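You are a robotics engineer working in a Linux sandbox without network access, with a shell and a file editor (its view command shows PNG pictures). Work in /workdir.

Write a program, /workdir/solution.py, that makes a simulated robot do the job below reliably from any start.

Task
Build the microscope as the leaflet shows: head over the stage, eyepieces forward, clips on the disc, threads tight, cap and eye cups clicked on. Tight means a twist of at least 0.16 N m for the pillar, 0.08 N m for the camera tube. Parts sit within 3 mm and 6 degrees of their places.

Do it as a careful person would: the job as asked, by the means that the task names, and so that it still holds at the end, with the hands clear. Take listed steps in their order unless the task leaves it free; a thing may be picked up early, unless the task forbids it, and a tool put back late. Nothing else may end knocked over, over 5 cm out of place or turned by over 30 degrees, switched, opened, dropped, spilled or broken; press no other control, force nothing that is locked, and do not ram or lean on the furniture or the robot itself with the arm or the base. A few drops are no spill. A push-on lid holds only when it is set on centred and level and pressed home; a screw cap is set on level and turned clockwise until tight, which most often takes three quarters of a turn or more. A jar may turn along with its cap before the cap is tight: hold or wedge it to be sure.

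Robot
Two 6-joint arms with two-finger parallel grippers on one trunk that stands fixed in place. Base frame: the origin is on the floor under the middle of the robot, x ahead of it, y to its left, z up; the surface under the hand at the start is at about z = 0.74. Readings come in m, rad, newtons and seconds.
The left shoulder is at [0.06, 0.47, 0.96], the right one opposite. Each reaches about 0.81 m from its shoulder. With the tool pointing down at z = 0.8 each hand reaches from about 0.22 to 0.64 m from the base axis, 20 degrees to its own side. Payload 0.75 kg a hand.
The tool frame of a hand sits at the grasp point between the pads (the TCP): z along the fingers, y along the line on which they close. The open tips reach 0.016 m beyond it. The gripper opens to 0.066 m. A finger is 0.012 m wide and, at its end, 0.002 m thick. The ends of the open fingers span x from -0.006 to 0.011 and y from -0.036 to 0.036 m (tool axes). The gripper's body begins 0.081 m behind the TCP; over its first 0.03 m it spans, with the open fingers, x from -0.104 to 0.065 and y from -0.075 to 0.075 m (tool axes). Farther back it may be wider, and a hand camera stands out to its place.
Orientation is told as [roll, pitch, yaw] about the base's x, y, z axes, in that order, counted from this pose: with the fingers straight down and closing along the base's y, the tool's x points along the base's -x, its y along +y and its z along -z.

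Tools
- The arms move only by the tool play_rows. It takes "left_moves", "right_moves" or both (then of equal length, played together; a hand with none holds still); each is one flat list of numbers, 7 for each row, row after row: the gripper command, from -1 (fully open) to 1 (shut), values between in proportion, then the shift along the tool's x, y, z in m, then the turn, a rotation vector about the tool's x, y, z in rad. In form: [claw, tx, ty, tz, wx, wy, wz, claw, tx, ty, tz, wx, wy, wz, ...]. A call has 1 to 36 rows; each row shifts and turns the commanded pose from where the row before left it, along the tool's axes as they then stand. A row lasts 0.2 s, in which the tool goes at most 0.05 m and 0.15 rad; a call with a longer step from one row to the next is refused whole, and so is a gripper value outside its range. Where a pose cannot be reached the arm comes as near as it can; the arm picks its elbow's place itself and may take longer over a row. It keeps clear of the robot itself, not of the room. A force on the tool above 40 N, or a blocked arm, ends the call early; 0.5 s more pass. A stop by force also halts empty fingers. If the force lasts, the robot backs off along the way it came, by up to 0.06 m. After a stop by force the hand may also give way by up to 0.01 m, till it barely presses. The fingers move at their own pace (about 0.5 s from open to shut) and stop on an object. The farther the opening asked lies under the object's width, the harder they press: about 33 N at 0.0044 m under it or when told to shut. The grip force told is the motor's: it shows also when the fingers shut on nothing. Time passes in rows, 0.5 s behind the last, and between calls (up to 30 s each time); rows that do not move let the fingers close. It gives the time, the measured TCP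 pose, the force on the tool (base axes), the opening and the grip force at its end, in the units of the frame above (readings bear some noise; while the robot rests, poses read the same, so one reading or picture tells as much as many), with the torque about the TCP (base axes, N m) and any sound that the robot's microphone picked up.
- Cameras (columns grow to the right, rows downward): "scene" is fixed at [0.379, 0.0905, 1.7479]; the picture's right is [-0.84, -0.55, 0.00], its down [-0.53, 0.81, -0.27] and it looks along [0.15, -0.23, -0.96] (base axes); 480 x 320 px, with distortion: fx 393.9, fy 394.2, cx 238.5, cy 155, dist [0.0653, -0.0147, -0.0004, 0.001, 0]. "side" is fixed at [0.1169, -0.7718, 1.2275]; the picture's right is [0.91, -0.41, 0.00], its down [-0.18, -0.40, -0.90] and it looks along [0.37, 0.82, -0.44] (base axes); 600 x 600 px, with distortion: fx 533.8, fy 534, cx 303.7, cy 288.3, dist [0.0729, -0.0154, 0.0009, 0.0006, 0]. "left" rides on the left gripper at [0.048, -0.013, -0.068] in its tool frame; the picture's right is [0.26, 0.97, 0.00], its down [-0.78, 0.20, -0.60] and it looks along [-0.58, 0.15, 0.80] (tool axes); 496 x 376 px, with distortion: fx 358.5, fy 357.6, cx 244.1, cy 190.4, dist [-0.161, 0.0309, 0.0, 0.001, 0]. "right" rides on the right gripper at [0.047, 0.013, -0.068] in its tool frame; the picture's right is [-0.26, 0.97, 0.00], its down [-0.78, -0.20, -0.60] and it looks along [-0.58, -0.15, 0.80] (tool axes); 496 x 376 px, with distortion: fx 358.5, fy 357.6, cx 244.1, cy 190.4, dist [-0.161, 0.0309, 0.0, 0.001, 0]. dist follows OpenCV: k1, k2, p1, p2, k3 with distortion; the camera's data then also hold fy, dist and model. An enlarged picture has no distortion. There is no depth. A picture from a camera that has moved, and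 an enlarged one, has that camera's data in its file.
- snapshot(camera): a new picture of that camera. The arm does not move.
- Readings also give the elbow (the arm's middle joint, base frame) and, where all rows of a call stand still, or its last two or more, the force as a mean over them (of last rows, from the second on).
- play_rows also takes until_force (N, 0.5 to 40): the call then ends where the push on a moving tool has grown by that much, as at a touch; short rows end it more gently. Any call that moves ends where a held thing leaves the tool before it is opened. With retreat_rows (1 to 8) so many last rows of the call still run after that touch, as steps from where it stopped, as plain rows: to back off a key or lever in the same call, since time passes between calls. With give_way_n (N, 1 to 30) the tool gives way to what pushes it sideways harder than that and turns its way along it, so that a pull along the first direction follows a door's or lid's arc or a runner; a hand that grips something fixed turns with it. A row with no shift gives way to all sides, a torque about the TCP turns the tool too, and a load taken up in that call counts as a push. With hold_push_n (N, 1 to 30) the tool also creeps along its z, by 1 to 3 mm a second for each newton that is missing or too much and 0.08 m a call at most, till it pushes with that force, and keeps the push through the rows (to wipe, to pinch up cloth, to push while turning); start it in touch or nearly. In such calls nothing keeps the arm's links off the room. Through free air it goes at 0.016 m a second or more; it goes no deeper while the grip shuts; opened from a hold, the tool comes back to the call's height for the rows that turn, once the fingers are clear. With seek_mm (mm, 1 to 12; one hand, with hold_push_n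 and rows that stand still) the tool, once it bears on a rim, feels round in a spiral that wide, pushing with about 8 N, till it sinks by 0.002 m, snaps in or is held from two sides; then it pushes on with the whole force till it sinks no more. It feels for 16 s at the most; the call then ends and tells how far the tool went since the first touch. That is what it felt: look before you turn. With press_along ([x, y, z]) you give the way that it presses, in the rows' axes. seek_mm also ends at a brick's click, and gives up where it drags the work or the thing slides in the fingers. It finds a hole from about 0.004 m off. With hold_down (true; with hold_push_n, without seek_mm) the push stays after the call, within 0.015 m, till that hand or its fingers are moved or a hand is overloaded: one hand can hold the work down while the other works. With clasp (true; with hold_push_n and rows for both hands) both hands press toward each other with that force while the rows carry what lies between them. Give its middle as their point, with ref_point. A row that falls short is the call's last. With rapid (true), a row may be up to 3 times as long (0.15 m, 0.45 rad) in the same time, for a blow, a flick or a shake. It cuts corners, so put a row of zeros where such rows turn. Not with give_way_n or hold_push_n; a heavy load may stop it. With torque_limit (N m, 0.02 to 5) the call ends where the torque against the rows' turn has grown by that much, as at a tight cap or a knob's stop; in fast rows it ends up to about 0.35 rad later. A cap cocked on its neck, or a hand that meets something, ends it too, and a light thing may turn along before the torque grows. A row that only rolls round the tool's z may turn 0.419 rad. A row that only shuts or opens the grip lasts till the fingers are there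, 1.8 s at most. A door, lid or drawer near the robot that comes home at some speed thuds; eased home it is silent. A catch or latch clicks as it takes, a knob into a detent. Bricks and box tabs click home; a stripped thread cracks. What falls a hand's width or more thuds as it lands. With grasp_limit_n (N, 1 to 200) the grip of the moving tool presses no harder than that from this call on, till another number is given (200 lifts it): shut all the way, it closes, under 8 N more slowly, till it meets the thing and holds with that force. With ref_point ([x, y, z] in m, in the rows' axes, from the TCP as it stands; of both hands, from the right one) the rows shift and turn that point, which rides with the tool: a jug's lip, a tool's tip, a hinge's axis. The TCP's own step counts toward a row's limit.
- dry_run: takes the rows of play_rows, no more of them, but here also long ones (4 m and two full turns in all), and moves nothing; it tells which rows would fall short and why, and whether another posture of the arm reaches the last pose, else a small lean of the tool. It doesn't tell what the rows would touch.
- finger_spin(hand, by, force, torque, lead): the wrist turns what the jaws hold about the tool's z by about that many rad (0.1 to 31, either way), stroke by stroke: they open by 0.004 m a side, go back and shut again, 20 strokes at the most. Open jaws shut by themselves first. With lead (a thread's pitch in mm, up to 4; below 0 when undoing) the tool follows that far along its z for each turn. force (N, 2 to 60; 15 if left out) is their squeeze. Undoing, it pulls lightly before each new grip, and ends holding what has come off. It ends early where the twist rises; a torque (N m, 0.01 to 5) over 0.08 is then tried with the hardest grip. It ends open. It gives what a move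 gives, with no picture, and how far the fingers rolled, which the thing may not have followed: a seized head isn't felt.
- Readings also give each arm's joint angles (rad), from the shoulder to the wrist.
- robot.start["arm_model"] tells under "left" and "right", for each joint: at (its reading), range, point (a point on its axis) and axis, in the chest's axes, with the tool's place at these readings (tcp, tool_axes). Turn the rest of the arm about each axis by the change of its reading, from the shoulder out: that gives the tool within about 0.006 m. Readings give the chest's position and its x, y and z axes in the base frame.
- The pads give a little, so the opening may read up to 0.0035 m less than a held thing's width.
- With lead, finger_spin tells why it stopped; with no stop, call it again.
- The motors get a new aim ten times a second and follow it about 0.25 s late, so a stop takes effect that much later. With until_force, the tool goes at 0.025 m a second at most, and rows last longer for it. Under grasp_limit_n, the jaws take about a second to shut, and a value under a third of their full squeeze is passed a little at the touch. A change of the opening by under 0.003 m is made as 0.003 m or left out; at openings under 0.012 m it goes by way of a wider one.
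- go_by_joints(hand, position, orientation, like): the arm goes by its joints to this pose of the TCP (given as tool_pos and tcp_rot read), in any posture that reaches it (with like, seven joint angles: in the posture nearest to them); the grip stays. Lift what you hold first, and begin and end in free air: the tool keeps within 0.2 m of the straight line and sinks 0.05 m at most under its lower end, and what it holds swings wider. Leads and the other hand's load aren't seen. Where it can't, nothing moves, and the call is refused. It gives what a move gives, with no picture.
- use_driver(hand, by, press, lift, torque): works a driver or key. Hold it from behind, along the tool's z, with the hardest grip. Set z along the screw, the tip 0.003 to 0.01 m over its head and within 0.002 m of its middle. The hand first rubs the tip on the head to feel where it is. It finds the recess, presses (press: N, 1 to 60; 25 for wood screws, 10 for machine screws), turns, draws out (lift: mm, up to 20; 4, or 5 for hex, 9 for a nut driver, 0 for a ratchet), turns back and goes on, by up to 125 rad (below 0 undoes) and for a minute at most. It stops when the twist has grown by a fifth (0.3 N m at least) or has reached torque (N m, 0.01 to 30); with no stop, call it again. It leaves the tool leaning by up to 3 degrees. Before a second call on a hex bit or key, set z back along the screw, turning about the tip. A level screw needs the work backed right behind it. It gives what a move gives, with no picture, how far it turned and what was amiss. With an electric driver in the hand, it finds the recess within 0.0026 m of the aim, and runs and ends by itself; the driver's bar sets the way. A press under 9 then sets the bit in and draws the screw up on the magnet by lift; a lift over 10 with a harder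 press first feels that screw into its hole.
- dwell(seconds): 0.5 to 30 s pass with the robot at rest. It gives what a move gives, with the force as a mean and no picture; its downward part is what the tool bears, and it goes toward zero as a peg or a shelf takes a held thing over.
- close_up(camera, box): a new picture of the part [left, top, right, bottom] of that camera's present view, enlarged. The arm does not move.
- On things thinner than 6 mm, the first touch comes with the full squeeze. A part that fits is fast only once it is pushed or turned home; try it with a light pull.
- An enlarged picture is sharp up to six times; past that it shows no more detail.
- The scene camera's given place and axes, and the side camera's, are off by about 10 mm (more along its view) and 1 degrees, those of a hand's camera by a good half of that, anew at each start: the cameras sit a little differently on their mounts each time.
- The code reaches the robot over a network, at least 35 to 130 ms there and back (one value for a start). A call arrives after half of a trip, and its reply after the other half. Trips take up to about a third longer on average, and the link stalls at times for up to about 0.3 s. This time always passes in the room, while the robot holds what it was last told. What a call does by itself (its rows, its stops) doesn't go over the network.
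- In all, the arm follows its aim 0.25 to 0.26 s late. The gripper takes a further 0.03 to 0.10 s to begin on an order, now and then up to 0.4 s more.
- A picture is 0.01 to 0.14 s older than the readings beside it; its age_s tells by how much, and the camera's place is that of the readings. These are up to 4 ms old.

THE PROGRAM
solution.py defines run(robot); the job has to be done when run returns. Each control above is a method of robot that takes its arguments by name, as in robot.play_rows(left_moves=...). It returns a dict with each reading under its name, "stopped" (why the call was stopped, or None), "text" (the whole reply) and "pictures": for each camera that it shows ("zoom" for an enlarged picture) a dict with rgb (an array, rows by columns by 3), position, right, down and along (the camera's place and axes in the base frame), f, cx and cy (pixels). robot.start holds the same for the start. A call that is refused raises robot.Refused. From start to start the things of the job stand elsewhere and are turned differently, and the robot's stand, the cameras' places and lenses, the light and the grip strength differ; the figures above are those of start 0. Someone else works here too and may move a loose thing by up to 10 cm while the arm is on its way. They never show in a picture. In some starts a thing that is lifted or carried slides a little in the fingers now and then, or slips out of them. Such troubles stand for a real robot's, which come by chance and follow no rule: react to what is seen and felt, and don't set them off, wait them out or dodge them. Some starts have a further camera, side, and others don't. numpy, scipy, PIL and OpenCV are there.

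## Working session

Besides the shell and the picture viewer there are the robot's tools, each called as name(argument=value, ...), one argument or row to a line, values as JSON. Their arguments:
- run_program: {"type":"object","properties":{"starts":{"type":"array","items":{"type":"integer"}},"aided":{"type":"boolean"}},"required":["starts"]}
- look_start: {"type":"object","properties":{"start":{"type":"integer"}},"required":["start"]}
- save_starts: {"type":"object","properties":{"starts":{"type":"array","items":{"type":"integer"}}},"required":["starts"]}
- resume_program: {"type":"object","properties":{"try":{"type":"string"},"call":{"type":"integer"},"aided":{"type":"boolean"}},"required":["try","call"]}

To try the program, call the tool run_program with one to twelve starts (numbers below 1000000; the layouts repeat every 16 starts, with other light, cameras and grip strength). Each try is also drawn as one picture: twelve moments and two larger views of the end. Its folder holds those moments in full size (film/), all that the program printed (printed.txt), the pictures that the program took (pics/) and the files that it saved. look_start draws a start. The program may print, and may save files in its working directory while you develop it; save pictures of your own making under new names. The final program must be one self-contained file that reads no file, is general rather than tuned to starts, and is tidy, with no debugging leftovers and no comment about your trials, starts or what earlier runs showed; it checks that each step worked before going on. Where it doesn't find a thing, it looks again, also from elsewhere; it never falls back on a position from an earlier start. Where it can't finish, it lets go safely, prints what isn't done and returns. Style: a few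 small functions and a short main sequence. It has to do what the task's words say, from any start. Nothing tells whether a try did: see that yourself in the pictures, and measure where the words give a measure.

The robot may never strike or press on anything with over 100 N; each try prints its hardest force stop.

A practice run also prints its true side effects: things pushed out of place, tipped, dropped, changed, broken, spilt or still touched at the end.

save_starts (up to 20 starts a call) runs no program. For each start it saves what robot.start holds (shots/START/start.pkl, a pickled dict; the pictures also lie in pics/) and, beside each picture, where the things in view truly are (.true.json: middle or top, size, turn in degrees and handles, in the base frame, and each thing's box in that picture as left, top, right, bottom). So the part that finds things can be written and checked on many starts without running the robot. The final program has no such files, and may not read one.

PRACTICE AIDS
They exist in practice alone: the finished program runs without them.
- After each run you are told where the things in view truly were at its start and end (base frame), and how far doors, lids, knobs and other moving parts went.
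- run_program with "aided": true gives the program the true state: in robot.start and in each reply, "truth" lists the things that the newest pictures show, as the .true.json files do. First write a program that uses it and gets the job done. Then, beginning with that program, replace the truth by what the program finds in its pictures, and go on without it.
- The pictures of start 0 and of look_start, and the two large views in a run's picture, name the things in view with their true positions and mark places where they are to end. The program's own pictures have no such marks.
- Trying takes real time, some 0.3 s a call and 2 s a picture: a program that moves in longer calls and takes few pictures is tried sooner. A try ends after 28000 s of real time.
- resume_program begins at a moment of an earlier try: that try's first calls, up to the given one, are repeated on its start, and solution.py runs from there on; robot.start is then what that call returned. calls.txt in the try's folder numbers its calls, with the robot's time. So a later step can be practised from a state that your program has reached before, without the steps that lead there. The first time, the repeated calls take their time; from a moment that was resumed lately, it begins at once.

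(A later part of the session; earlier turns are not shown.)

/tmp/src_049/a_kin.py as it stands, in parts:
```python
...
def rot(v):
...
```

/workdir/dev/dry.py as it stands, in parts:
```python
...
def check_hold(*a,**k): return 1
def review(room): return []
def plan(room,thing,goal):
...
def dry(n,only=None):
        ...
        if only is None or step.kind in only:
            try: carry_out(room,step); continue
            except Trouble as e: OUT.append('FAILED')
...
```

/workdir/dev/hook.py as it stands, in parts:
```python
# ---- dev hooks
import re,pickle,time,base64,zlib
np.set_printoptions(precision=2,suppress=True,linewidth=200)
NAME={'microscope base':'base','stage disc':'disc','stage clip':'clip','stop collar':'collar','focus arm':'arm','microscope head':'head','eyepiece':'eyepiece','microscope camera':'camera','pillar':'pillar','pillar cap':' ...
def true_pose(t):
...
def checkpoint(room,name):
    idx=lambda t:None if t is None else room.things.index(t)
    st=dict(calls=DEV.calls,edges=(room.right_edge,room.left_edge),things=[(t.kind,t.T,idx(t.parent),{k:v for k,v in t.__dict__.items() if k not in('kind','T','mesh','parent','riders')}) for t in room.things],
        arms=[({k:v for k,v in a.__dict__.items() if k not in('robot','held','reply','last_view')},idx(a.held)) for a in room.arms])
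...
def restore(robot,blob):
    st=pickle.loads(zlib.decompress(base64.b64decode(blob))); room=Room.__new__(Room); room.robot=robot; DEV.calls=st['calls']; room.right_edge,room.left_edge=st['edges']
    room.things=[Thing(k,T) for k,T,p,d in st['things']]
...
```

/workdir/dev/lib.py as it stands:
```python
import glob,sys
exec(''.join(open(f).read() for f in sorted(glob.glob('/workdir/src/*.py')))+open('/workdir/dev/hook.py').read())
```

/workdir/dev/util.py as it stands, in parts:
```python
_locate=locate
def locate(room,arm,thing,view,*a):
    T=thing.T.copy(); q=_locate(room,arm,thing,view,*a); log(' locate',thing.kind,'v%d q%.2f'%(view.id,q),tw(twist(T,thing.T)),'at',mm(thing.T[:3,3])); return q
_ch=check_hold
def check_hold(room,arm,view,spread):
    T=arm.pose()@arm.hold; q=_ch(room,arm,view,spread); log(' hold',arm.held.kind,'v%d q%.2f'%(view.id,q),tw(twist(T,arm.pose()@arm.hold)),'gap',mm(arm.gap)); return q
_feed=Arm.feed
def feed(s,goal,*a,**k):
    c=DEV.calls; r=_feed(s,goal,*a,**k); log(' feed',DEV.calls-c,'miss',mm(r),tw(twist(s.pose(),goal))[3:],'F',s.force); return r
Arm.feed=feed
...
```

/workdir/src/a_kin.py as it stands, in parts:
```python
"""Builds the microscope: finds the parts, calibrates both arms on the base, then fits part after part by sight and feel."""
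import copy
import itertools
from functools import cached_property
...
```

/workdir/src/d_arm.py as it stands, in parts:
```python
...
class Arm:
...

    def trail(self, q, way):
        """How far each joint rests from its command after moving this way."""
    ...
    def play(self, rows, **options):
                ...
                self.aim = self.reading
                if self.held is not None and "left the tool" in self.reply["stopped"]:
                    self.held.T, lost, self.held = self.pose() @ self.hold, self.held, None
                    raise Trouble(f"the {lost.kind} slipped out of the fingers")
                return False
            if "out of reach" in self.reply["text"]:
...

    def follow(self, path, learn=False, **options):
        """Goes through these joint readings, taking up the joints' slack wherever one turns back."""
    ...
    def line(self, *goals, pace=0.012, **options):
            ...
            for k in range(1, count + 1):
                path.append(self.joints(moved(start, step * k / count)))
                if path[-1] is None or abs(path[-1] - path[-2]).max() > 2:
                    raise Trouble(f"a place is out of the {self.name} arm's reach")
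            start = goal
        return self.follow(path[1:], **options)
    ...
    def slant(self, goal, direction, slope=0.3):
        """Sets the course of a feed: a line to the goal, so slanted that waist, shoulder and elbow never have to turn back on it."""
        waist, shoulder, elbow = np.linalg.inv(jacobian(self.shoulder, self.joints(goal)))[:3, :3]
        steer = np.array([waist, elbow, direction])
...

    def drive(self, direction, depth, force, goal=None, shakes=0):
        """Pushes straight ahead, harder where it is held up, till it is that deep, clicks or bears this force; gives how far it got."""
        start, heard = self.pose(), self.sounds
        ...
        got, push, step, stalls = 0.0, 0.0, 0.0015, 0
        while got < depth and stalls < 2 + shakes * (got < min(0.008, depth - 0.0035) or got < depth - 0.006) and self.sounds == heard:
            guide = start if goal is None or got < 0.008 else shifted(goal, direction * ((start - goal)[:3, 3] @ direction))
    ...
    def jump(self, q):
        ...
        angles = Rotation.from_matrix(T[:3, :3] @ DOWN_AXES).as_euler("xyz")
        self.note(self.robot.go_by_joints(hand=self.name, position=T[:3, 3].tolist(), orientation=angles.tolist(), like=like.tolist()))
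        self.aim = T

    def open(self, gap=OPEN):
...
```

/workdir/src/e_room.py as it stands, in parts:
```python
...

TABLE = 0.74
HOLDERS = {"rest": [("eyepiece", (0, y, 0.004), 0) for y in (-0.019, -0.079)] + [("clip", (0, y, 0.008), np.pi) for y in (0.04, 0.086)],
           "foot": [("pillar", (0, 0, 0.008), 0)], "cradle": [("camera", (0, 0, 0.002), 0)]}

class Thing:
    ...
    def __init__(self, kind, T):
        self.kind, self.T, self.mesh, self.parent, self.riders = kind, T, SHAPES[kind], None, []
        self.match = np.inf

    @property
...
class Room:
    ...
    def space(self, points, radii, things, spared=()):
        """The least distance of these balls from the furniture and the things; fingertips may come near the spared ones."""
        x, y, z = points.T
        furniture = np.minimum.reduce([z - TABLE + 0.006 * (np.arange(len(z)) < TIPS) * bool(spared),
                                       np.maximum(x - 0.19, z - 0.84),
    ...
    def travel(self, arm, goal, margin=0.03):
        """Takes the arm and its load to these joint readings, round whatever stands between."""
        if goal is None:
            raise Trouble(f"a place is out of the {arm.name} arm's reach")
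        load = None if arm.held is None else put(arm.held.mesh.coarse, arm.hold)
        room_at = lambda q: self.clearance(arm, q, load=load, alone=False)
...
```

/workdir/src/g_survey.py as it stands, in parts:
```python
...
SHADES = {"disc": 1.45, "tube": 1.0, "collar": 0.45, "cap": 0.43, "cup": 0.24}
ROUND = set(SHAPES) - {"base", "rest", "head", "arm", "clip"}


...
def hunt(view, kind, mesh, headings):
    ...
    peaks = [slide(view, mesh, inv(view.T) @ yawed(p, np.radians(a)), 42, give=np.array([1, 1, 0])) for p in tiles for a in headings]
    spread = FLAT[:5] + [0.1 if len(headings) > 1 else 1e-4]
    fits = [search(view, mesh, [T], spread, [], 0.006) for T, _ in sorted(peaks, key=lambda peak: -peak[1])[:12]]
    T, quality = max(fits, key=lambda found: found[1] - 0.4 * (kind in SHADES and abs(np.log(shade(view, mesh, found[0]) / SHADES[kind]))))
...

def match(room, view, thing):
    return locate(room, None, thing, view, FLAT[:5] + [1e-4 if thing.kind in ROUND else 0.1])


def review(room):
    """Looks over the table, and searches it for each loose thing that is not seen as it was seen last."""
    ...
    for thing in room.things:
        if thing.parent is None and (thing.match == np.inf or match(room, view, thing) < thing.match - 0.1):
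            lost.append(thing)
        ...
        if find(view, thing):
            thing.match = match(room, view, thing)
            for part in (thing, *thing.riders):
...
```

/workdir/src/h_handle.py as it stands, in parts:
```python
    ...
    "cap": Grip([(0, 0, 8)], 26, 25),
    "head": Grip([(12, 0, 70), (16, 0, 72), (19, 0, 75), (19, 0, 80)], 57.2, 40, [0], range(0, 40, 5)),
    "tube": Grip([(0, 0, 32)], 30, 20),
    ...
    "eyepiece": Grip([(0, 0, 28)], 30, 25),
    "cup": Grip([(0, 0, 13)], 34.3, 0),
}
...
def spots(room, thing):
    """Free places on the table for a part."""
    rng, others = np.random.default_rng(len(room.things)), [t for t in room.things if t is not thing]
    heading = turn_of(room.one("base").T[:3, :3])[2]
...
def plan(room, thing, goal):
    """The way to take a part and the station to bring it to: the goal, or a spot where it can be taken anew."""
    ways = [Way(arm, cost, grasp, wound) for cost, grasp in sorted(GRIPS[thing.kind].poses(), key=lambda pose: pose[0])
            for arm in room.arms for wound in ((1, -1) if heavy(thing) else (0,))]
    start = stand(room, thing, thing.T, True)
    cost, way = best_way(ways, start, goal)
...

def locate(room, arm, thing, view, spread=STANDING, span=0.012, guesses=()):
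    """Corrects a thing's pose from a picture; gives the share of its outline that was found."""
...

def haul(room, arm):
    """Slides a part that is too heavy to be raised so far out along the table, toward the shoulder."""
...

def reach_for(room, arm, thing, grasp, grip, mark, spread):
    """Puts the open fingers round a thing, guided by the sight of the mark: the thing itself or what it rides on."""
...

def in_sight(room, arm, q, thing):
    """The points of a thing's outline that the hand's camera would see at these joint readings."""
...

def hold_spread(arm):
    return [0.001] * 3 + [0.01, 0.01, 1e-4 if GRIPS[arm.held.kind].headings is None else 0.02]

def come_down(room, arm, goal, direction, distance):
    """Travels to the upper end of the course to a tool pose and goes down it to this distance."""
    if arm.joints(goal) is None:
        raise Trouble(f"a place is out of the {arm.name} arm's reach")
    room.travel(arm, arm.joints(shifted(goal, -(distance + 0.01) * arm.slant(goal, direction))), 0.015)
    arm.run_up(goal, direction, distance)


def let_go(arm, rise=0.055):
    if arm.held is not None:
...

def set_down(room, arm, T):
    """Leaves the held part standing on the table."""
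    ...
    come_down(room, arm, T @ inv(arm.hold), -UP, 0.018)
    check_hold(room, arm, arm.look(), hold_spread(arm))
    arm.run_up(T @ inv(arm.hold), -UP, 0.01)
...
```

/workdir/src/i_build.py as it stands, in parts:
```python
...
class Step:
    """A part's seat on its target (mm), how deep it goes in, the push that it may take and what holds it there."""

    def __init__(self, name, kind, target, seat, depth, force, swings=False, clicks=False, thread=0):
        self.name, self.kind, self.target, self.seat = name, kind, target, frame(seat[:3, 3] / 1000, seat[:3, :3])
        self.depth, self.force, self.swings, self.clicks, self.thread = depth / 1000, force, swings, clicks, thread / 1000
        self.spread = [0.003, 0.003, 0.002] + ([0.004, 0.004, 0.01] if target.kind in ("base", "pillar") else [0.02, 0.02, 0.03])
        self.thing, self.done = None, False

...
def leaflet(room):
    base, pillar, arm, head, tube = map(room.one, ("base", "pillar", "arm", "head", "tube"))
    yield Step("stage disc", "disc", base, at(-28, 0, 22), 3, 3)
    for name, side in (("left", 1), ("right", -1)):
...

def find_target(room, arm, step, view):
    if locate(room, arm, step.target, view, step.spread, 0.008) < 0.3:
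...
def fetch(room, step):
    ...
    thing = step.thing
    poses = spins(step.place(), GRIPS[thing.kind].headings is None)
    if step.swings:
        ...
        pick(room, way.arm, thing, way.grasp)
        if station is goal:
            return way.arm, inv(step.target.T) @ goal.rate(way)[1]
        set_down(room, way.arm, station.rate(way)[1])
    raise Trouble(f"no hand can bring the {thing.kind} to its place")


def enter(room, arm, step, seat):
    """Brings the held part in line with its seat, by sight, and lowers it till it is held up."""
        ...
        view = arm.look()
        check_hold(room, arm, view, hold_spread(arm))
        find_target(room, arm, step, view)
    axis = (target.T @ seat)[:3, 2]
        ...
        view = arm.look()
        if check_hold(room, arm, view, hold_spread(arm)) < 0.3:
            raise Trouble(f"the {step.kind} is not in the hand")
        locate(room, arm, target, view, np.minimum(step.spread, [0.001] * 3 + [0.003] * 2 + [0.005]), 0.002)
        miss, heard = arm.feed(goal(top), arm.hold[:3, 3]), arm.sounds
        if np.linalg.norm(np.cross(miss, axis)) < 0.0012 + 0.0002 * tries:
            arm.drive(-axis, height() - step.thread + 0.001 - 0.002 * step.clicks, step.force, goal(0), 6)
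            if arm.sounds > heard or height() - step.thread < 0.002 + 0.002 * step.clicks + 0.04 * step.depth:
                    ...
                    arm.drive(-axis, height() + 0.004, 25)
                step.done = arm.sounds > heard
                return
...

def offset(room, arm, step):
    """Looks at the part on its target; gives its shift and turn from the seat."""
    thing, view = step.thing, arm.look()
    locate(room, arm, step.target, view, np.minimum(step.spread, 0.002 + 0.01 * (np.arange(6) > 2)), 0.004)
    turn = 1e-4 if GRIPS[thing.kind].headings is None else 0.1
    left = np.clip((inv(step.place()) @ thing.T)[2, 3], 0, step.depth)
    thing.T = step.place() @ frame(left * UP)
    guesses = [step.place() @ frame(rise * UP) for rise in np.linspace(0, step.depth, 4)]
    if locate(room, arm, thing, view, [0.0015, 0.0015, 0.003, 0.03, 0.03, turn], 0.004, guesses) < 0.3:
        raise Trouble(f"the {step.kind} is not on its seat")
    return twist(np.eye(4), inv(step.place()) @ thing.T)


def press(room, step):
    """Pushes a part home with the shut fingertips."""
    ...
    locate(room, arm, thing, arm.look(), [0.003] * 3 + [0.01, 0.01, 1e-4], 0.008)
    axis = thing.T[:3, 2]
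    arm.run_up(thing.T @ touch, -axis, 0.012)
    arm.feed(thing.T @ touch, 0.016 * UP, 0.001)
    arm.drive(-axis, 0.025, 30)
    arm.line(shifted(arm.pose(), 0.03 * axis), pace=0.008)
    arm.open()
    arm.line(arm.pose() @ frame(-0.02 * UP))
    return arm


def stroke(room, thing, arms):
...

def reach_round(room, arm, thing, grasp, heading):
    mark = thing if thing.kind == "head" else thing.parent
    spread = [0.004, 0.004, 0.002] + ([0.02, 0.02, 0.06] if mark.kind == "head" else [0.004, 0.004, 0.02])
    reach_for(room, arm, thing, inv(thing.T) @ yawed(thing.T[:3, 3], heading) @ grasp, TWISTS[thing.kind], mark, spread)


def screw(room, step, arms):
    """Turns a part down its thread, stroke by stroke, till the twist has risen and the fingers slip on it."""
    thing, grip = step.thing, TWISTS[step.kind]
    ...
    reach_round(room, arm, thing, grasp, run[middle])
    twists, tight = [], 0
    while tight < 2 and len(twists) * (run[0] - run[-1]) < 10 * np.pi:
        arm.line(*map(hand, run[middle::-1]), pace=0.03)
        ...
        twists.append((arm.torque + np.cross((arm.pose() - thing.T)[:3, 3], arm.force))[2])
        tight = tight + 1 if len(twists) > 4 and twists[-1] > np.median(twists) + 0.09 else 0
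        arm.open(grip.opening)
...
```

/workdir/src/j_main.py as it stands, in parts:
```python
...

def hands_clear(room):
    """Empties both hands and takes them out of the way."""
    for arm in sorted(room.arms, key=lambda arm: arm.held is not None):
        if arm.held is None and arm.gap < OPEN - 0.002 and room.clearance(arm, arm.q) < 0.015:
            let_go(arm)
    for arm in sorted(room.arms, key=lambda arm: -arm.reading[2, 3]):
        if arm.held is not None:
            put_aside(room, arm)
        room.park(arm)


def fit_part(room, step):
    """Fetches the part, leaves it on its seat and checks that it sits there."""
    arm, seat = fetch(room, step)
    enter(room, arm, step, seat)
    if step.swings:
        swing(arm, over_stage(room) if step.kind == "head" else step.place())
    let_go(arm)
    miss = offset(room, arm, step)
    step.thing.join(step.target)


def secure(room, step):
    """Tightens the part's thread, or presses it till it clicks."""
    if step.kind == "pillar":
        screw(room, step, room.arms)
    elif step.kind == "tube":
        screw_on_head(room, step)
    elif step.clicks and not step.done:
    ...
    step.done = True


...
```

```bash
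cd /workdir; cat > /tmp/e7.py <<'P'
exec(open('/workdir/dev/ed.py').read())
a,d,e,f,g,h,i,j=['/workdir/src/'+n+'.py' for n in 'a_kin d_arm e_room f_calib g_survey h_handle i_build j_main'.split()]
sub(a,'import copy\n','import contextlib\nimport copy\n')
# ---- arm
sub(d,'''    def trail(self''','''    def posture(self, T):
        if (q := self.joints(T)) is None:
            raise Trouble(f"a place is out of the {self.name} arm's reach")
        return q

    def trail(self''')
sub(d,'''                if self.held is not None and "left the tool" in self.reply["stopped"]:
                    self.held.T, lost, self.held = self.pose() @ self.hold, self.held, None
                    raise Trouble(f"the {lost.kind} slipped out of the fingers")
''','''                if self.held is not None and self.held.kind != "cup" and "left the tool" in self.reply["stopped"]:
                    raise self.loss()
''')
sub(d,'''    def follow(self''','''    def loss(self):
        """Notes that the held part is gone."""
        lost, self.held = self.held, None
        lost.T = self.pose() @ self.hold
        return Trouble(f"the {lost.kind} slipped out of the fingers")

    def follow(self''')
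sub(d,'''                path.append(self.joints(moved(start, step * k / count)))
                if path[-1] is None or abs(path[-1] - path[-2]).max() > 2:
                    raise Trouble(f"a place is out of the {self.name} arm's reach")
''','''                path.append(self.posture(moved(start, step * k / count)))
                if abs(path[-1] - path[-2]).max() > 2:
                    raise Trouble(f"the {self.name} wrist is at its end")
''')
sub(d,'jacobian(self.shoulder, self.joints(goal))','jacobian(self.shoulder, self.posture(goal))')
sub(d,'''def drive(self, direction, depth, force, goal=None, shakes=0):
        """Pushes straight ahead, harder where it is held up, till it is that deep, clicks or bears this force; gives how far it got."""''',
'''def drive(self, direction, depth, force, goal=None, enough=0.0):
        """Pushes ahead till it is that deep, clicks or bears this force, and shakes if that is not deep enough; gives how far it got."""''')
sub(d,'stalls < 2 + shakes * (got < min(0.008, depth - 0.0035) or got < depth - 0.006) and','stalls < 2 + 6 * (got < enough) and')
sub(d,'''        self.note(self.robot.go_by_joints(hand=self.name, position=T[:3, 3].tolist(), orientation=angles.tolist(), like=like.tolist()))
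        self.aim = T
''','''        with contextlib.suppress(self.robot.Refused):
            self.note(self.robot.go_by_joints(hand=self.name, position=T[:3, 3].tolist(), orientation=angles.tolist(), like=like.tolist()))
            self.aim = T
''')
# ---- room
sub(e,'''        if goal is None:
            raise Trouble(f"a place is out of the {arm.name} arm's reach")
''','')
sub(e,'        self.match = np.inf\n','        self.match, self.setbacks = np.inf, 0\n')
sub(e,'''        x, y, z = points.T
''','''        x, y, z = (points - [np.mean([arm.errors[9] for arm in self.arms]), 0, 0]).T
''')
sub(g,'''ROUND = set(SHAPES) - {"base", "rest", "head", "arm", "clip"}
''','')
sub(e,'TABLE = 0.74\n','TABLE = 0.74\nROUND = set(SHAPES) - {"base", "rest", "head", "arm", "clip"}\n')
sub(g,'''def match(room, view, thing):
    return locate(room, None, thing, view, FLAT[:5] + [1e-4 if thing.kind in ROUND else 0.1])


''','')
sub(g,'match(room, view, thing) < thing.match','locate(room, None, thing, view, FLAT) < thing.match')
sub(g,'thing.match = match(room, view, thing)','thing.match = locate(room, None, thing, view, FLAT)')
sub(g,'''    spread = FLAT[:5] + [0.1 if len(headings) > 1 else 1e-4]
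''','')
sub(g,'search(view, mesh, [T], spread, [], 0.006)','search(view, mesh, [T], unspun(kind, FLAT), [], 0.006)')
# ---- handling
sub(h,'(19, 0, 80)], 57.2','(19, 0, 80)], 57.8')
sub(h,'34.3, 0)','33.2, 0)')
sub(h,'''    ways = [Way(arm, cost, grasp, wound) for cost, grasp in sorted(GRIPS[thing.kind].poses(), key=lambda pose: pose[0])
            for arm in room.arms for wound in ((1, -1) if heavy(thing) else (0,))]
''','''    rng = np.random.default_rng(thing.setbacks)
    ways = sorted((Way(arm, cost + rng.uniform(0, 0.4 * thing.setbacks), grasp, wound) for cost, grasp in GRIPS[thing.kind].poses()
                   for arm in room.arms for wound in ((1, -1) if heavy(thing) else (0,))), key=lambda way: way.cost)
''')
sub(h,'np.random.default_rng(len(room.things)), [t for t in room.things if t is not thing]','np.random.default_rng(thing.setbacks), room.but(thing)')
between(h,'def locate(','def haul','''def unspun(kind, spread):
    """A round thing's turn about its axis does not show."""
    return [*spread[:5], 1e-4 if kind in ROUND else spread[5]]


def locate(room, arm, thing, view, spread=STANDING, span=0.012, guesses=()):
    """Corrects a thing's pose from a picture; gives the share of its outline that was found."""
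    starts = [inv(view.T) @ T for T in (thing.T, *guesses)]
    T, quality = search(view, thing.mesh, starts, unspun(thing.kind, spread), room.scene(view, arm, thing), span)
    if quality > 0.3:
        thing.move_to(view.T @ T)
    return quality


def check_hold(room, arm, view, spread=(0.001, 0.001, 0.001, 0.01, 0.01, 0.02)):
    """Corrects the held part's pose in the hand from a picture, also where it has slid or swivelled; tells whether it was seen."""
    kind, mesh, camera, down = arm.held.kind, arm.held.mesh, inv(arm.mount), -UP @ arm.pose()[:3, :3] * [1, 0, 1]
    others, prior = [(fingers(arm.gap), camera)], camera @ arm.hold
    T, quality = search(view, mesh, [prior], unspun(kind, spread), others, 0.002)
    if quality < 0.8:
        above = ((PADS - put(mesh.v, arm.hold)) @ down).max()
        starts = [camera @ frame(PADS + sunk * down, rot([0, a, 0])) @ frame(-PADS) @ arm.hold
                  for sunk in np.arange(0, np.clip(above + 0.004, 0.006, 0.045), 0.005) for a in np.radians(range(-42, 43, 6))]
        starts = sorted(starts, key=lambda start: -slide(view, mesh, start, 9, others)[1])[:6]
        slid = search(view, mesh, starts, unspun(kind, [0.003] * 3 + [0.05, 0.05, 0.1]), others, 0.004)
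        if slid[1] > max(quality + 0.1, 0.4):
            T, quality = slid
    seen = quality > (0.45 if kind == "cup" else 0.3)
    if seen:
        arm.hold = arm.mount @ T
    return seen


''')
between(h,'def reach_for(','def in_sight','''def reach_for(room, arm, thing, grasp, grip, marks, spread):
    """Puts the open fingers round a thing, guided by the first of the marks that is seen: the thing itself or what it rides on."""
    back, play = lambda distance: thing.T @ grasp @ frame(-distance * UP), (grip.opening - grip.width) / 2
    arm.open()
    room.travel(arm, arm.posture(back(0.06)))
    view, ahead, entry = arm.look(), back(0)[:3, 2], 0.024 * (play < 0.0045)
    mark = next((mark for mark in marks if locate(room, arm, mark, view, spread) > 0.35), None)
    if mark is None:
        thing.match = np.inf
        raise Trouble(f"the {thing.kind} is not where it was")
    for _ in range(3):
        arm.run_up(back(entry), ahead, 0.028 - entry / 2, 0.2)
        locate(room, arm, mark, arm.look(), np.minimum(spread, [0.002, 0.002, 0.001, 0.004, 0.004, 0.04]), 0.002)
        arm.open(grip.opening)
        miss = arm.feed(back(entry), pace=0.002)
        if abs(miss @ back(0)[:3, 1]) < play / 2 and np.linalg.norm(miss) < 0.005:
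            break
    if entry:
        arm.slant(back(0), ahead, 0)
        miss = arm.feed(back(0), pace=0.002)
    if miss @ ahead > 0.006:
        raise Trouble(f"the fingers did not get round the {thing.kind}")


def close_on(arm, thing, grip):
    if grip.force:
        arm.shut(grip.force)
    else:
        arm.open(grip.width + 0.005)
        arm.open(grip.width)
    if not -0.006 < arm.gap - grip.width < 0.004:
        raise Trouble(f"the fingers did not get hold of the {thing.kind}")


def take(room, arm, thing, grasp, spread=STANDING):
    """Closes the fingers on a part, which they centre between them."""
    grip = GRIPS[thing.kind]
    reach_for(room, arm, thing, grasp, grip, [thing], spread)
    before = arm.pose()
    close_on(arm, thing, grip)
    arm.held, arm.hold, thing.match = thing, inv(before) @ thing.T, np.inf
    arm.hold[1, 3] -= put(PADS, arm.hold @ grasp)[1]
    thing.join(None)


def pick(room, arm, thing, grasp):
    """Takes a part and lifts it till it is seen to hang clear."""
    take(room, arm, thing, grasp)
    if thing.kind == "head" and arm.overload(arm.q, thing) > 0.15:
        haul(room, arm)
    short = lambda: (thing.T - arm.pose() @ arm.hold)[2, 3] + 0.03
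    for _ in range(3):
        arm.lift(max(short(), 0.012))
        seen = check_hold(room, arm, arm.look(), [0.002] * 3 + [0.02, 0.02, 0.05])
        if seen and short() < 0.012:
            return
    raise arm.loss() if thing.kind == "cup" and not seen else Trouble(f"the {thing.kind} does not hang right in the hand")


''')
between(h,'def hold_spread','def let_go','''def come_down(room, arm, goal, direction, distance):
    """Travels to the upper end of the course to a tool pose and goes down it to this distance."""
    room.travel(arm, arm.posture(shifted(goal, -(distance + 0.01) * arm.slant(goal, direction))), 0.015)
    arm.run_up(goal, direction, distance)


''')
between(h,'def let_go','def set_down','''def let_go(arm):
    """Opens the fingers and draws them back as far as they can."""
    if arm.held is not None:
        arm.held.move_to(arm.pose() @ arm.hold)
    arm.held = None
    arm.open(min(OPEN, arm.gap + 0.017))
    for back in (0.055, 0.04, 0.025):
        with contextlib.suppress(Trouble):
            return arm.line(arm.pose() @ frame(-back * UP), pace=0.008)


''')
sub(h,'check_hold(room, arm, arm.look(), hold_spread(arm))','check_hold(room, arm, arm.look())')
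# ---- steps
sub(i,'''how deep it goes in, the push that it may take and what holds it there."""

    def __init__(self, name, kind, target, seat, depth, force, swings=False, clicks=False, thread=0):''','''how deep it goes in, by how much it may seem to stay short, and the push that it may take."""

    def __init__(self, name, kind, target, seat, depth, short, force, swings=False, clicks=False, thread=0):''')
sub(i,'''        self.depth, self.force, self.swings, self.clicks, self.thread = depth / 1000, force, swings, clicks, thread / 1000
''','''        self.depth, self.short, self.thread = depth / 1000, short / 1000, thread / 1000
        self.force, self.swings, self.clicks = force, swings, clicks
''')
between(i,'    yield Step("stage disc"','def find_target','''    yield Step("stage disc", "disc", base, at(-28, 0, 22), 3, 4.5, 3)
    for name, side in (("left", 1), ("right", -1)):
        yield Step(name + " stage clip", "clip", base, at(-28, 56 * side, 23, (0, 0, -90 * side)), 8, 3, 5)
    yield Step("pillar", "pillar", base, at(72, 0, 27), 12, 2.5, 5, thread=5)
    yield Step("stop collar", "collar", pillar, at(z=85), 86, 5, 6)
    yield Step("focus arm", "arm", pillar, at(z=99), 72, 4, 11, swings=True)
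    yield Step("pillar cap", "cap", pillar, at(z=171), 7, 4.3, 5, clicks=True)
    yield Step("head", "head", arm, at(-100, 0, -28), 46, 4, 10, swings=True)
    yield Step("camera tube", "tube", head, at(15.3, 0, 91.1), 8.5, 1, 4, thread=3)
    yield Step("camera", "camera", tube, at(z=26), 18, 3, 8)
    for name, side in (("left", 1), ("right", -1)):
        yield Step(name + " eyepiece", "eyepiece", head, ocular(side) @ at(z=-19), 19, 3, 8)
    for name, eyepiece in zip(("left", "right"), [thing for thing in head.riders if thing.kind == "eyepiece"]):
        yield Step(name + " eye cup", "cup", eyepiece, at(z=35), 8, 4.3, 5, clicks=True)


''')
sub(i,'spins(step.place(), GRIPS[thing.kind].headings is None)','spins(step.place(), thing.kind in ROUND)')
sub(i,'check_hold(room, arm, view, hold_spread(arm))\n','check_hold(room, arm, view)\n')
sub(i,'''        if check_hold(room, arm, view, hold_spread(arm)) < 0.3:
            raise Trouble(f"the {step.kind} is not in the hand")
''','''        if not check_hold(room, arm, view):
            raise arm.loss() if arm.gap < 0.003 else Trouble(f"the {step.kind} does not hang right in the hand")
''')
between(i,'            arm.drive(-axis, height() - step.thread + 0.001','                step.done = arm.sounds','''            left = height() - step.thread
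            arm.drive(-axis, left + 0.001 - 0.002 * step.clicks, step.force, goal(0), left - step.short)
            if arm.sounds > heard or height() - step.thread < step.short:
                if step.clicks and arm.sounds == heard:
                    arm.drive(steeper(-axis), height() + 0.004, 26)
''')
sub(i,'''def enter(''','''def steeper(direction):
    """A slanted push is made more upright, lest it turn the head."""
    return (direction - UP) / np.linalg.norm(direction - UP)


def enter(''')
sub(i,'arm.drive(-axis, 0.025, 30)','arm.drive(steeper(-axis), 0.025, 30)')
between(i,'def offset(','def press','''def offset(room, arm, step):
    """Looks at the part on its target, if need be from elsewhere; gives its shift and turn from the seat."""
    thing, left = step.thing, np.clip((inv(step.place()) @ step.thing.T)[2, 3], 0, step.depth)
    for elsewhere in (False, True):
        view = go_and_look(room, arm, thing) if elsewhere else arm.look()
        locate(room, arm, step.target, view, np.minimum(step.spread, 0.002 + 0.01 * (np.arange(6) > 2)), 0.004)
        thing.T = step.place() @ frame(left * UP)
        guesses = [step.place() @ frame(rise * UP) for rise in np.linspace(0, step.depth, 4)]
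        if locate(room, arm, thing, view, [0.0015, 0.0015, 0.003, 0.03, 0.03, 0.1], 0.004, guesses) > 0.35:
            return twist(np.eye(4), inv(step.place()) @ thing.T)
    raise Trouble(f"the {step.kind} is not on its seat")


''')
between(i,'def reach_round','def screw(','''def reach_round(room, arm, thing, grasp, heading):
    """Puts the open fingers round a fitted part; what the part stands on is the better guide where the camera can see it."""
    marks = [thing] if thing.kind == "head" or thing.kind == "pillar" and grasp[2, 0] < 0 else [thing.parent, thing]
    spread = [0.004, 0.004, 0.002] + ([0.004, 0.004, 0.02] if thing.kind == "pillar" else [0.02, 0.02, 0.06])
    reach_for(room, arm, thing, inv(thing.T) @ yawed(thing.T[:3, 3], heading) @ grasp, TWISTS[thing.kind], marks, spread)


''')
between(j,'def hands_clear',None,'''def hands_clear(room):
    """Empties both hands and takes them out of the way."""
    for arm in sorted(room.arms, key=lambda arm: -arm.reading[2, 3]):
        if arm.held is None and room.clearance(arm, arm.q) < 0.012:
            let_go(arm)
    for arm in sorted(room.arms, key=lambda arm: -arm.reading[2, 3]):
        if arm.held is not None:
            put_aside(room, arm)
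        room.park(arm)


def fit_part(room, step):
    """Fetches the part and leaves it on its seat; where it does not sit right, it is taken again."""
    thing, (arm, seat) = step.thing, fetch(room, step)
    enter(room, arm, step, seat)
    for tries in range(4):
        grasp = inv(arm.hold)
        if step.swings or tries and step.kind == "clip":
            swing(arm, over_stage(room) if step.kind == "head" else step.place())
        let_go(arm)
        miss = offset(room, arm, step)
        seated = np.linalg.norm(miss[:2]) < 0.002 + 0.0003 * tries and miss[2] - step.thread < 0.0025 + 0.002 * step.clicks \\
            and np.linalg.norm(miss[3:5]) < 0.07
        if step.done or seated and (step.kind != "clip" or abs(miss[5]) < 0.045 + 0.01 * tries):
            return thing.join(step.target)
        spin = inv(step.place()) @ arm.pose() @ inv(grasp)
        thing.T = thing.T @ yawed((0, 0, 0), np.arctan2(spin[1, 0], spin[0, 0]) * (thing.kind in ROUND))
        take(room, arm, thing, grasp, [0.002] * 3 + [0.03, 0.03, 0.1])
        if not seated:
            arm.line(shifted(arm.pose(), (step.depth + 0.015 - miss[2]) * step.place()[:3, 2]), pace=0.005)
            enter(room, arm, step, seat)
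    raise Trouble(f"the {step.kind} does not sit right")


def carry_out(room, step):
    """Does one step of the leaflet: fits its part, tightens it or presses it till it clicks, and keeps the head over the stage."""
    step.thing = step.thing or next(thing for thing in room.all(step.kind) if not thing.fitted)
    if not step.thing.fitted:
        review(room)
        step.thing.setbacks += 1
        fit_part(room, step)
    if step.thread and not step.done:
        screw(room, step, room.arms) if step.kind == "pillar" else screw_on_head(room, step)
    elif step.clicks and not step.done:
        offset(room, press(room, step), step)
    step.done = True
    if room.one("head").fitted:
        straighten(room, 1 if step.name == "right eye cup" else 2.5)


def set_up(room, arm):
    """Calibrates an arm, and makes sure that the base has stood still meanwhile."""
    base = room.one("base")
    review(room)
    before, arm.errors, arm.mount = base.T, np.zeros(18), arm.given_mount
    calibrate(room, arm)
    room.park(arm)
    review(room)
    if np.linalg.norm(put(BASE_MARKS, before) - put(BASE_MARKS, base.T), axis=1).max() > 0.004:
        raise Trouble("the base has been moved")


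def persist(room, name, action, subject):
    """Begins an action anew, with clear hands, whenever something goes amiss."""
    for _ in range(6):
        try:
            hands_clear(room)
            return action(room, subject)
        except (Trouble, room.robot.Refused) as trouble:
            print(f"{name}: {trouble}")
    raise Trouble(f"gave up at the {name}")


def wind_up(room):
    """Leaves the hands empty and clear; what cannot be put aside is lowered where it is."""
    for _ in range(3):
        with contextlib.suppress(Trouble, room.robot.Refused):
            return hands_clear(room)
        for arm in room.arms:
            if arm.held is not None:
                with contextlib.suppress(Trouble, room.robot.Refused):
                    arm.drive(-UP, 0.35, 2)
                    let_go(arm)


def run(robot):
    room, done = Room(robot), []
    try:
        for arm in room.arms:
            arm.jump(room.home(arm))
        survey(room)
        for arm in room.arms:
            persist(room, f"calibration of the {arm.name} arm", set_up, arm)
        for step in leaflet(room):
            persist(room, step.name, carry_out, step)
            done.append(step.name)
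        print("The microscope is built.")
    except (Trouble, robot.Refused) as trouble:
        print(f"Not finished: {trouble}. Only these steps are done: {', '.join(done) or 'none'}.")
    wind_up(room)
''')
sub(h,'np.random.default_rng(thing.setbacks)\n','np.random.default_rng(thing.tries)\n')
sub(h,'0.4 * thing.setbacks','0.4 * (thing.tries - 1)'); sub(h,'default_rng(thing.setbacks)','default_rng(thing.tries)')
sub(e,'self.setbacks','self.tries'); sub(j,'step.thing.setbacks','step.thing.tries')
P
python /tmp/e7.py; grep -n "GRIPS\[.*headings\|hold_spread\|arm.joints(.*))$" src/*.py | head
```

```text
src/e_room.py:196:        q = arm.joints(camera @ frame(-rng.uniform(near, far) * UP) @ inv(arm.mount))
src/h_handle.py:276:        q = arm.joints(shifted(pose @ frame(step), max(0, 0.005 - (pose[:3, :3] @ step)[2]) * UP))
```

```bash
cd /workdir; cat > /tmp/e8.py <<'P'
exec(open('/workdir/dev/ed.py').read())
a,d,e,f,g,h,i,j=['/workdir/src/'+n+'.py' for n in 'a_kin d_arm e_room f_calib g_survey h_handle i_build j_main'.split()]
sub(j,'''        spin = inv(step.place()) @ arm.pose() @ inv(grasp)
        thing.T = thing.T @ yawed((0, 0, 0), np.arctan2(spin[1, 0], spin[0, 0]) * (thing.kind in ROUND))
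''','')
sub(i,'''        if station is goal:
            return way.arm, inv(step.target.T) @ goal.rate(way)[1]
''','''        if station is goal:
            spin = inv(seat) @ goal.rate(way)[1]
            way.arm.hold = way.arm.hold @ (np.eye(4) if step.swings else inv(spin))
            return way.arm, step.seat @ (spin if step.swings else np.eye(4))
''')
sub(i,'''    thing = step.thing
    poses = spins(step.place(), thing.kind in ROUND)
    if step.swings:
        poses = [step.place() @ yawed((0, 0, 0), a) for a in np.radians(range(-48, 49, 8))]
    goal = Station(room, thing, poses, step.depth + 0.028, [step.target], swing=step.place() if step.swings else None)
''','''    thing, seat = step.thing, step.place()
    poses = [seat @ yawed((0, 0, 0), a) for a in np.radians(range(-48, 49, 8))] if step.swings else spins(seat, thing.kind in ROUND)
    goal = Station(room, thing, poses, step.depth + 0.028, [step.target], swing=seat if step.swings else None)
''')
sub(i,'self.thing, self.done = None, False','self.thing, self.done, self.twists = None, False, []')
sub(i,'twists, tight = [], 0','twists, tight = step.twists, 0')
sub(i,'len(twists) * (run[0] - run[-1]) < 10 * np.pi','strokes * (run[0] - run[-1]) < 10 * np.pi')
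sub(i,'twists, tight = step.twists, 0','twists, tight, strokes = step.twists, 0, 0')
sub(i,'''        tight = tight + 1 if''','''        strokes, tight = strokes + 1, tight + 1 if''')
sub(i,'''    axis = thing.T[:3, 2]
    arm.run_up(thing.T @ touch''','''    axis, heard = thing.T[:3, 2], arm.sounds
    arm.run_up(thing.T @ touch''')
sub(i,'''    arm.line(arm.pose() @ frame(-0.02 * UP))
    return arm
''','''    arm.line(arm.pose() @ frame(-0.02 * UP))
    if arm.sounds == heard and offset(room, arm, step)[2] > 0.0015:
        raise Trouble(f"the {thing.kind} does not click")
''')
sub(j,'offset(room, press(room, step), step)','press(room, step)')
sub(j,'''    if step.thread and not step.done:
        screw(room, step, room.arms) if step.kind == "pillar" else screw_on_head(room, step)
    elif''','''    if step.kind == "pillar" and not step.done:
        screw(room, step, room.arms)
    elif step.kind == "tube" and not step.done:
        screw_on_head(room, step)
    elif''')
k='/workdir/dev/hook.py'
sub(k,'import re,pickle,time,base64,zlib\n','import re,pickle,time,base64,zlib\n_run=run\n')
sub(k,"edges=(room.right_edge,room.left_edge)","edges=(room.right_edge,room.left_edge,room.scene_error)")
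sub(k,"room.right_edge,room.left_edge=st['edges']","room.right_edge,room.left_edge,room.scene_error=(*st['edges'],0)[:3]")
u='/workdir/dev/util.py'
between(u,'def locate(','_feed=','''def locate(room,arm,thing,view,*a):
    T=thing.T.copy(); q=_locate(room,arm,thing,view,*a)
    if arm is not None: log(' locate',thing.kind,'v%d q%.2f'%(view.id,q),tw(twist(T,thing.T)),'at',mm(thing.T[:3,3]))
    return q
_ch=check_hold
def check_hold(room,arm,view,*a):
    T=arm.pose()@arm.hold; r=_ch(room,arm,view,*a); log(' hold',arm.held.kind,'v%d q%.2f'%(view.id,view.fits[arm.held.kind][2]),tw(twist(T,arm.pose()@arm.hold)),'gap',mm(arm.gap),''if r else'UNSEEN'); return r
''')
P
python /tmp/e8.py; cat > dev/m14.py <<'P'
import builtins
def print(*a): log("PRINT",*a); builtins.print(*a)
def log(*a):
    if DEV.log is None: DEV.log=open('log.txt','w')
    builtins.print('[%d %.0fs]'%(DEV.calls,DEV.clock),*a,file=DEV.log,flush=True)
_overview=overview
def overview(room):
    v=_overview(room); cv2.imwrite('o%04d.jpg'%DEV.calls,v.rgb[:,:,::-1],[1,95]); v.id=-1; v.owner=id(v); v.fits={}
    pickle.dump(dict(T=v.T,f=v.f,c=v.centre,err=room.scene_error,truth=DEV.truth,things=[(t.kind,t.T,t.match,t.parent and room.things.index(t.parent)) for t in room.things]),open('o%04d.pkl'%DEV.calls,'wb')); return v
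_find=find
def find(view,thing,*a):
    T=thing.T.copy(); m=thing.match; r=_find(view,thing,*a)
    if T[0,3]>0: log('HUNT',thing.kind,'was %.2f'%m,r,mm(T[:3,3]),tw(twist(T,thing.T)))
    return r
_offset=offset
def offset(room,arm,step):
    m=_offset(room,arm,step); log('OFFSET',step.kind,tw(m)); return m
_close=close_on
def close_on(arm,thing,grip):
    if grip.force==200 and DEV.step is not None and DEV.step.twists: log(' stroke',len(DEV.step.twists),'%.2f'%DEV.step.twists[-1])
    return _close(arm,thing,grip)
_stroke=stroke
def stroke(room,thing,arms):
    arm,g,run=r=_stroke(room,thing,arms); log(' turn',thing.kind,arm.name,np.degrees(run[::len(run)-1]).round(),np.degrees(np.arccos(-g[2,2])).round(),'^'*int(g[2,0]>0)); return r
WANT=dict(disc=[(-28,0,22)],clip=[(-28,56,23),(-28,-56,23)],pillar=[(72,0,27)],collar=[(72,0,112)],arm=[(72,0,126)],cap=[(72,0,198)],head=[(-28,0,98)],tube=[(-12.7,0,189)],camera=[(-12.7,0,215)],
   eyepiece=[(-73,30,212),(-73,-30,212)],cup=[(-84,30,231),(-84,-30,231)])
def verdict(room,kinds):
    tr=truth(room) if DEV.truth else []; B=next((true_pose(t)[1] for t in tr if NAME[t['name']]=='base'),None); s=''
    for t in tr if B is not None else []:
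        k,T=true_pose(t)
        if k in kinds and k in WANT:
            if k in('eyepiece','cup'): T[:3,3]=t['centre']
            U=inv(B)@T; e=min((1000*U[:3,3]-w for w in WANT[k]),key=np.linalg.norm); y=np.degrees(turn_of(U[:3,:3])[2])
            s+=' %s(%.0f %.0f %.0f'%(k[:3],*e)+(' y%.0f'%(y if k!='clip' else abs(y)-90) if k not in ROUND else '')+(' t%d'%t['tilt'] if t['tilt']>2 else '')+')'
    return s.replace('-0 ','0 ').replace('-0)','0)')
_persist=persist
def persist(room,name,action,subject):
    log('==== STEP',name); DEV.step=subject if isinstance(subject,Step) else None; DEV.room=room
    _persist(room,name,action,subject)
    if DEV.step: log('TRUE',verdict(room,[subject.kind]+['head']*room.one('head').fitted),'twists',np.round(subject.twists[-4:],2))
    else: log('errors',np.degrees(subject.errors[:9]),mm(subject.errors[9:12]),tw(subject.errors[12:]),'dz',mm(room.scene_error))
    checkpoint(room,name.replace(' ','_'))
def main(robot):
    global CAMS
    CAMS=[c for c in CAMS if BLOB or c in robot.start['pictures']]; DEV.step=None
    if not BLOB: _run(robot)
    else:
        room=restore(robot,BLOB); robot.start=dict(robot.start,pictures=robot.snapshot(camera='scene')['pictures'])
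        try:
          for step in leaflet(room):
            if sum(t.kind==step.kind for t in step.target.riders)<1+step.name.startswith('right') and not(step.kind=='cup' and step.target.riders):
                persist(room,step.name,carry_out,step)
        except Trouble as e: print(e)
        wind_up(room)
    print('FINAL',verdict(DEV.room,WANT))
P
python - <<'P'
exec(open('/workdir/dev/ed.py').read())
sub('/workdir/dev/dry.py','try: carry_out(room,step); continue',"try: persist(room,step.name,carry_out,step); continue")
sub('/workdir/dev/dry.py','def review(room)','def offset(room,arm,step): step.thing.T=step.place(); return np.zeros(6)\ndef review(room)')
P
sed -i 's/for _ in range(6):\n        try/X/' src/j_main.py; timeout 570 python dev/dry.py 13 | cut -c1-1500 & timeout 300 python dev/dry.py 2 arm | cut -c1-400; wait
```

```text
2 | arm R30^> L55(2.4)[ov 1.2 0.5] !!focus arm: no free way for the left arm !!focus arm: no free way for the left arm !!focus arm: no free way for the left arm !!focus arm: no free way for the left arm !!focus arm: no free way for the left arm !!focus arm: no free way for the left arm FAILED 202sTraceback (most recent call last):
  File "/workdir/dev/dry.py", line 67, in <module>
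    if n.isdigit(): dry(int(n),only)
                    ~~~^^^^^^^^^^^^^
  File "/workdir/dev/dry.py", line 58, in dry
    try: persist(room,step.name,carry_out,step); continue
         ~~~~~~~^^^^^^^^^^^^^^^^^^^^^^^^^^^^^^^
  File "<string>", line 1650, in persist
  File "<string>", line 1621, in carry_out
  File "<string>", line 1597, in fit_part
  File "<string>", line 1404, in enter
  File "<string>", line 634, in shut
  File "<string>", line 484, in play
AttributeError: 'Fake' object has no attribute 'play_rows'
```

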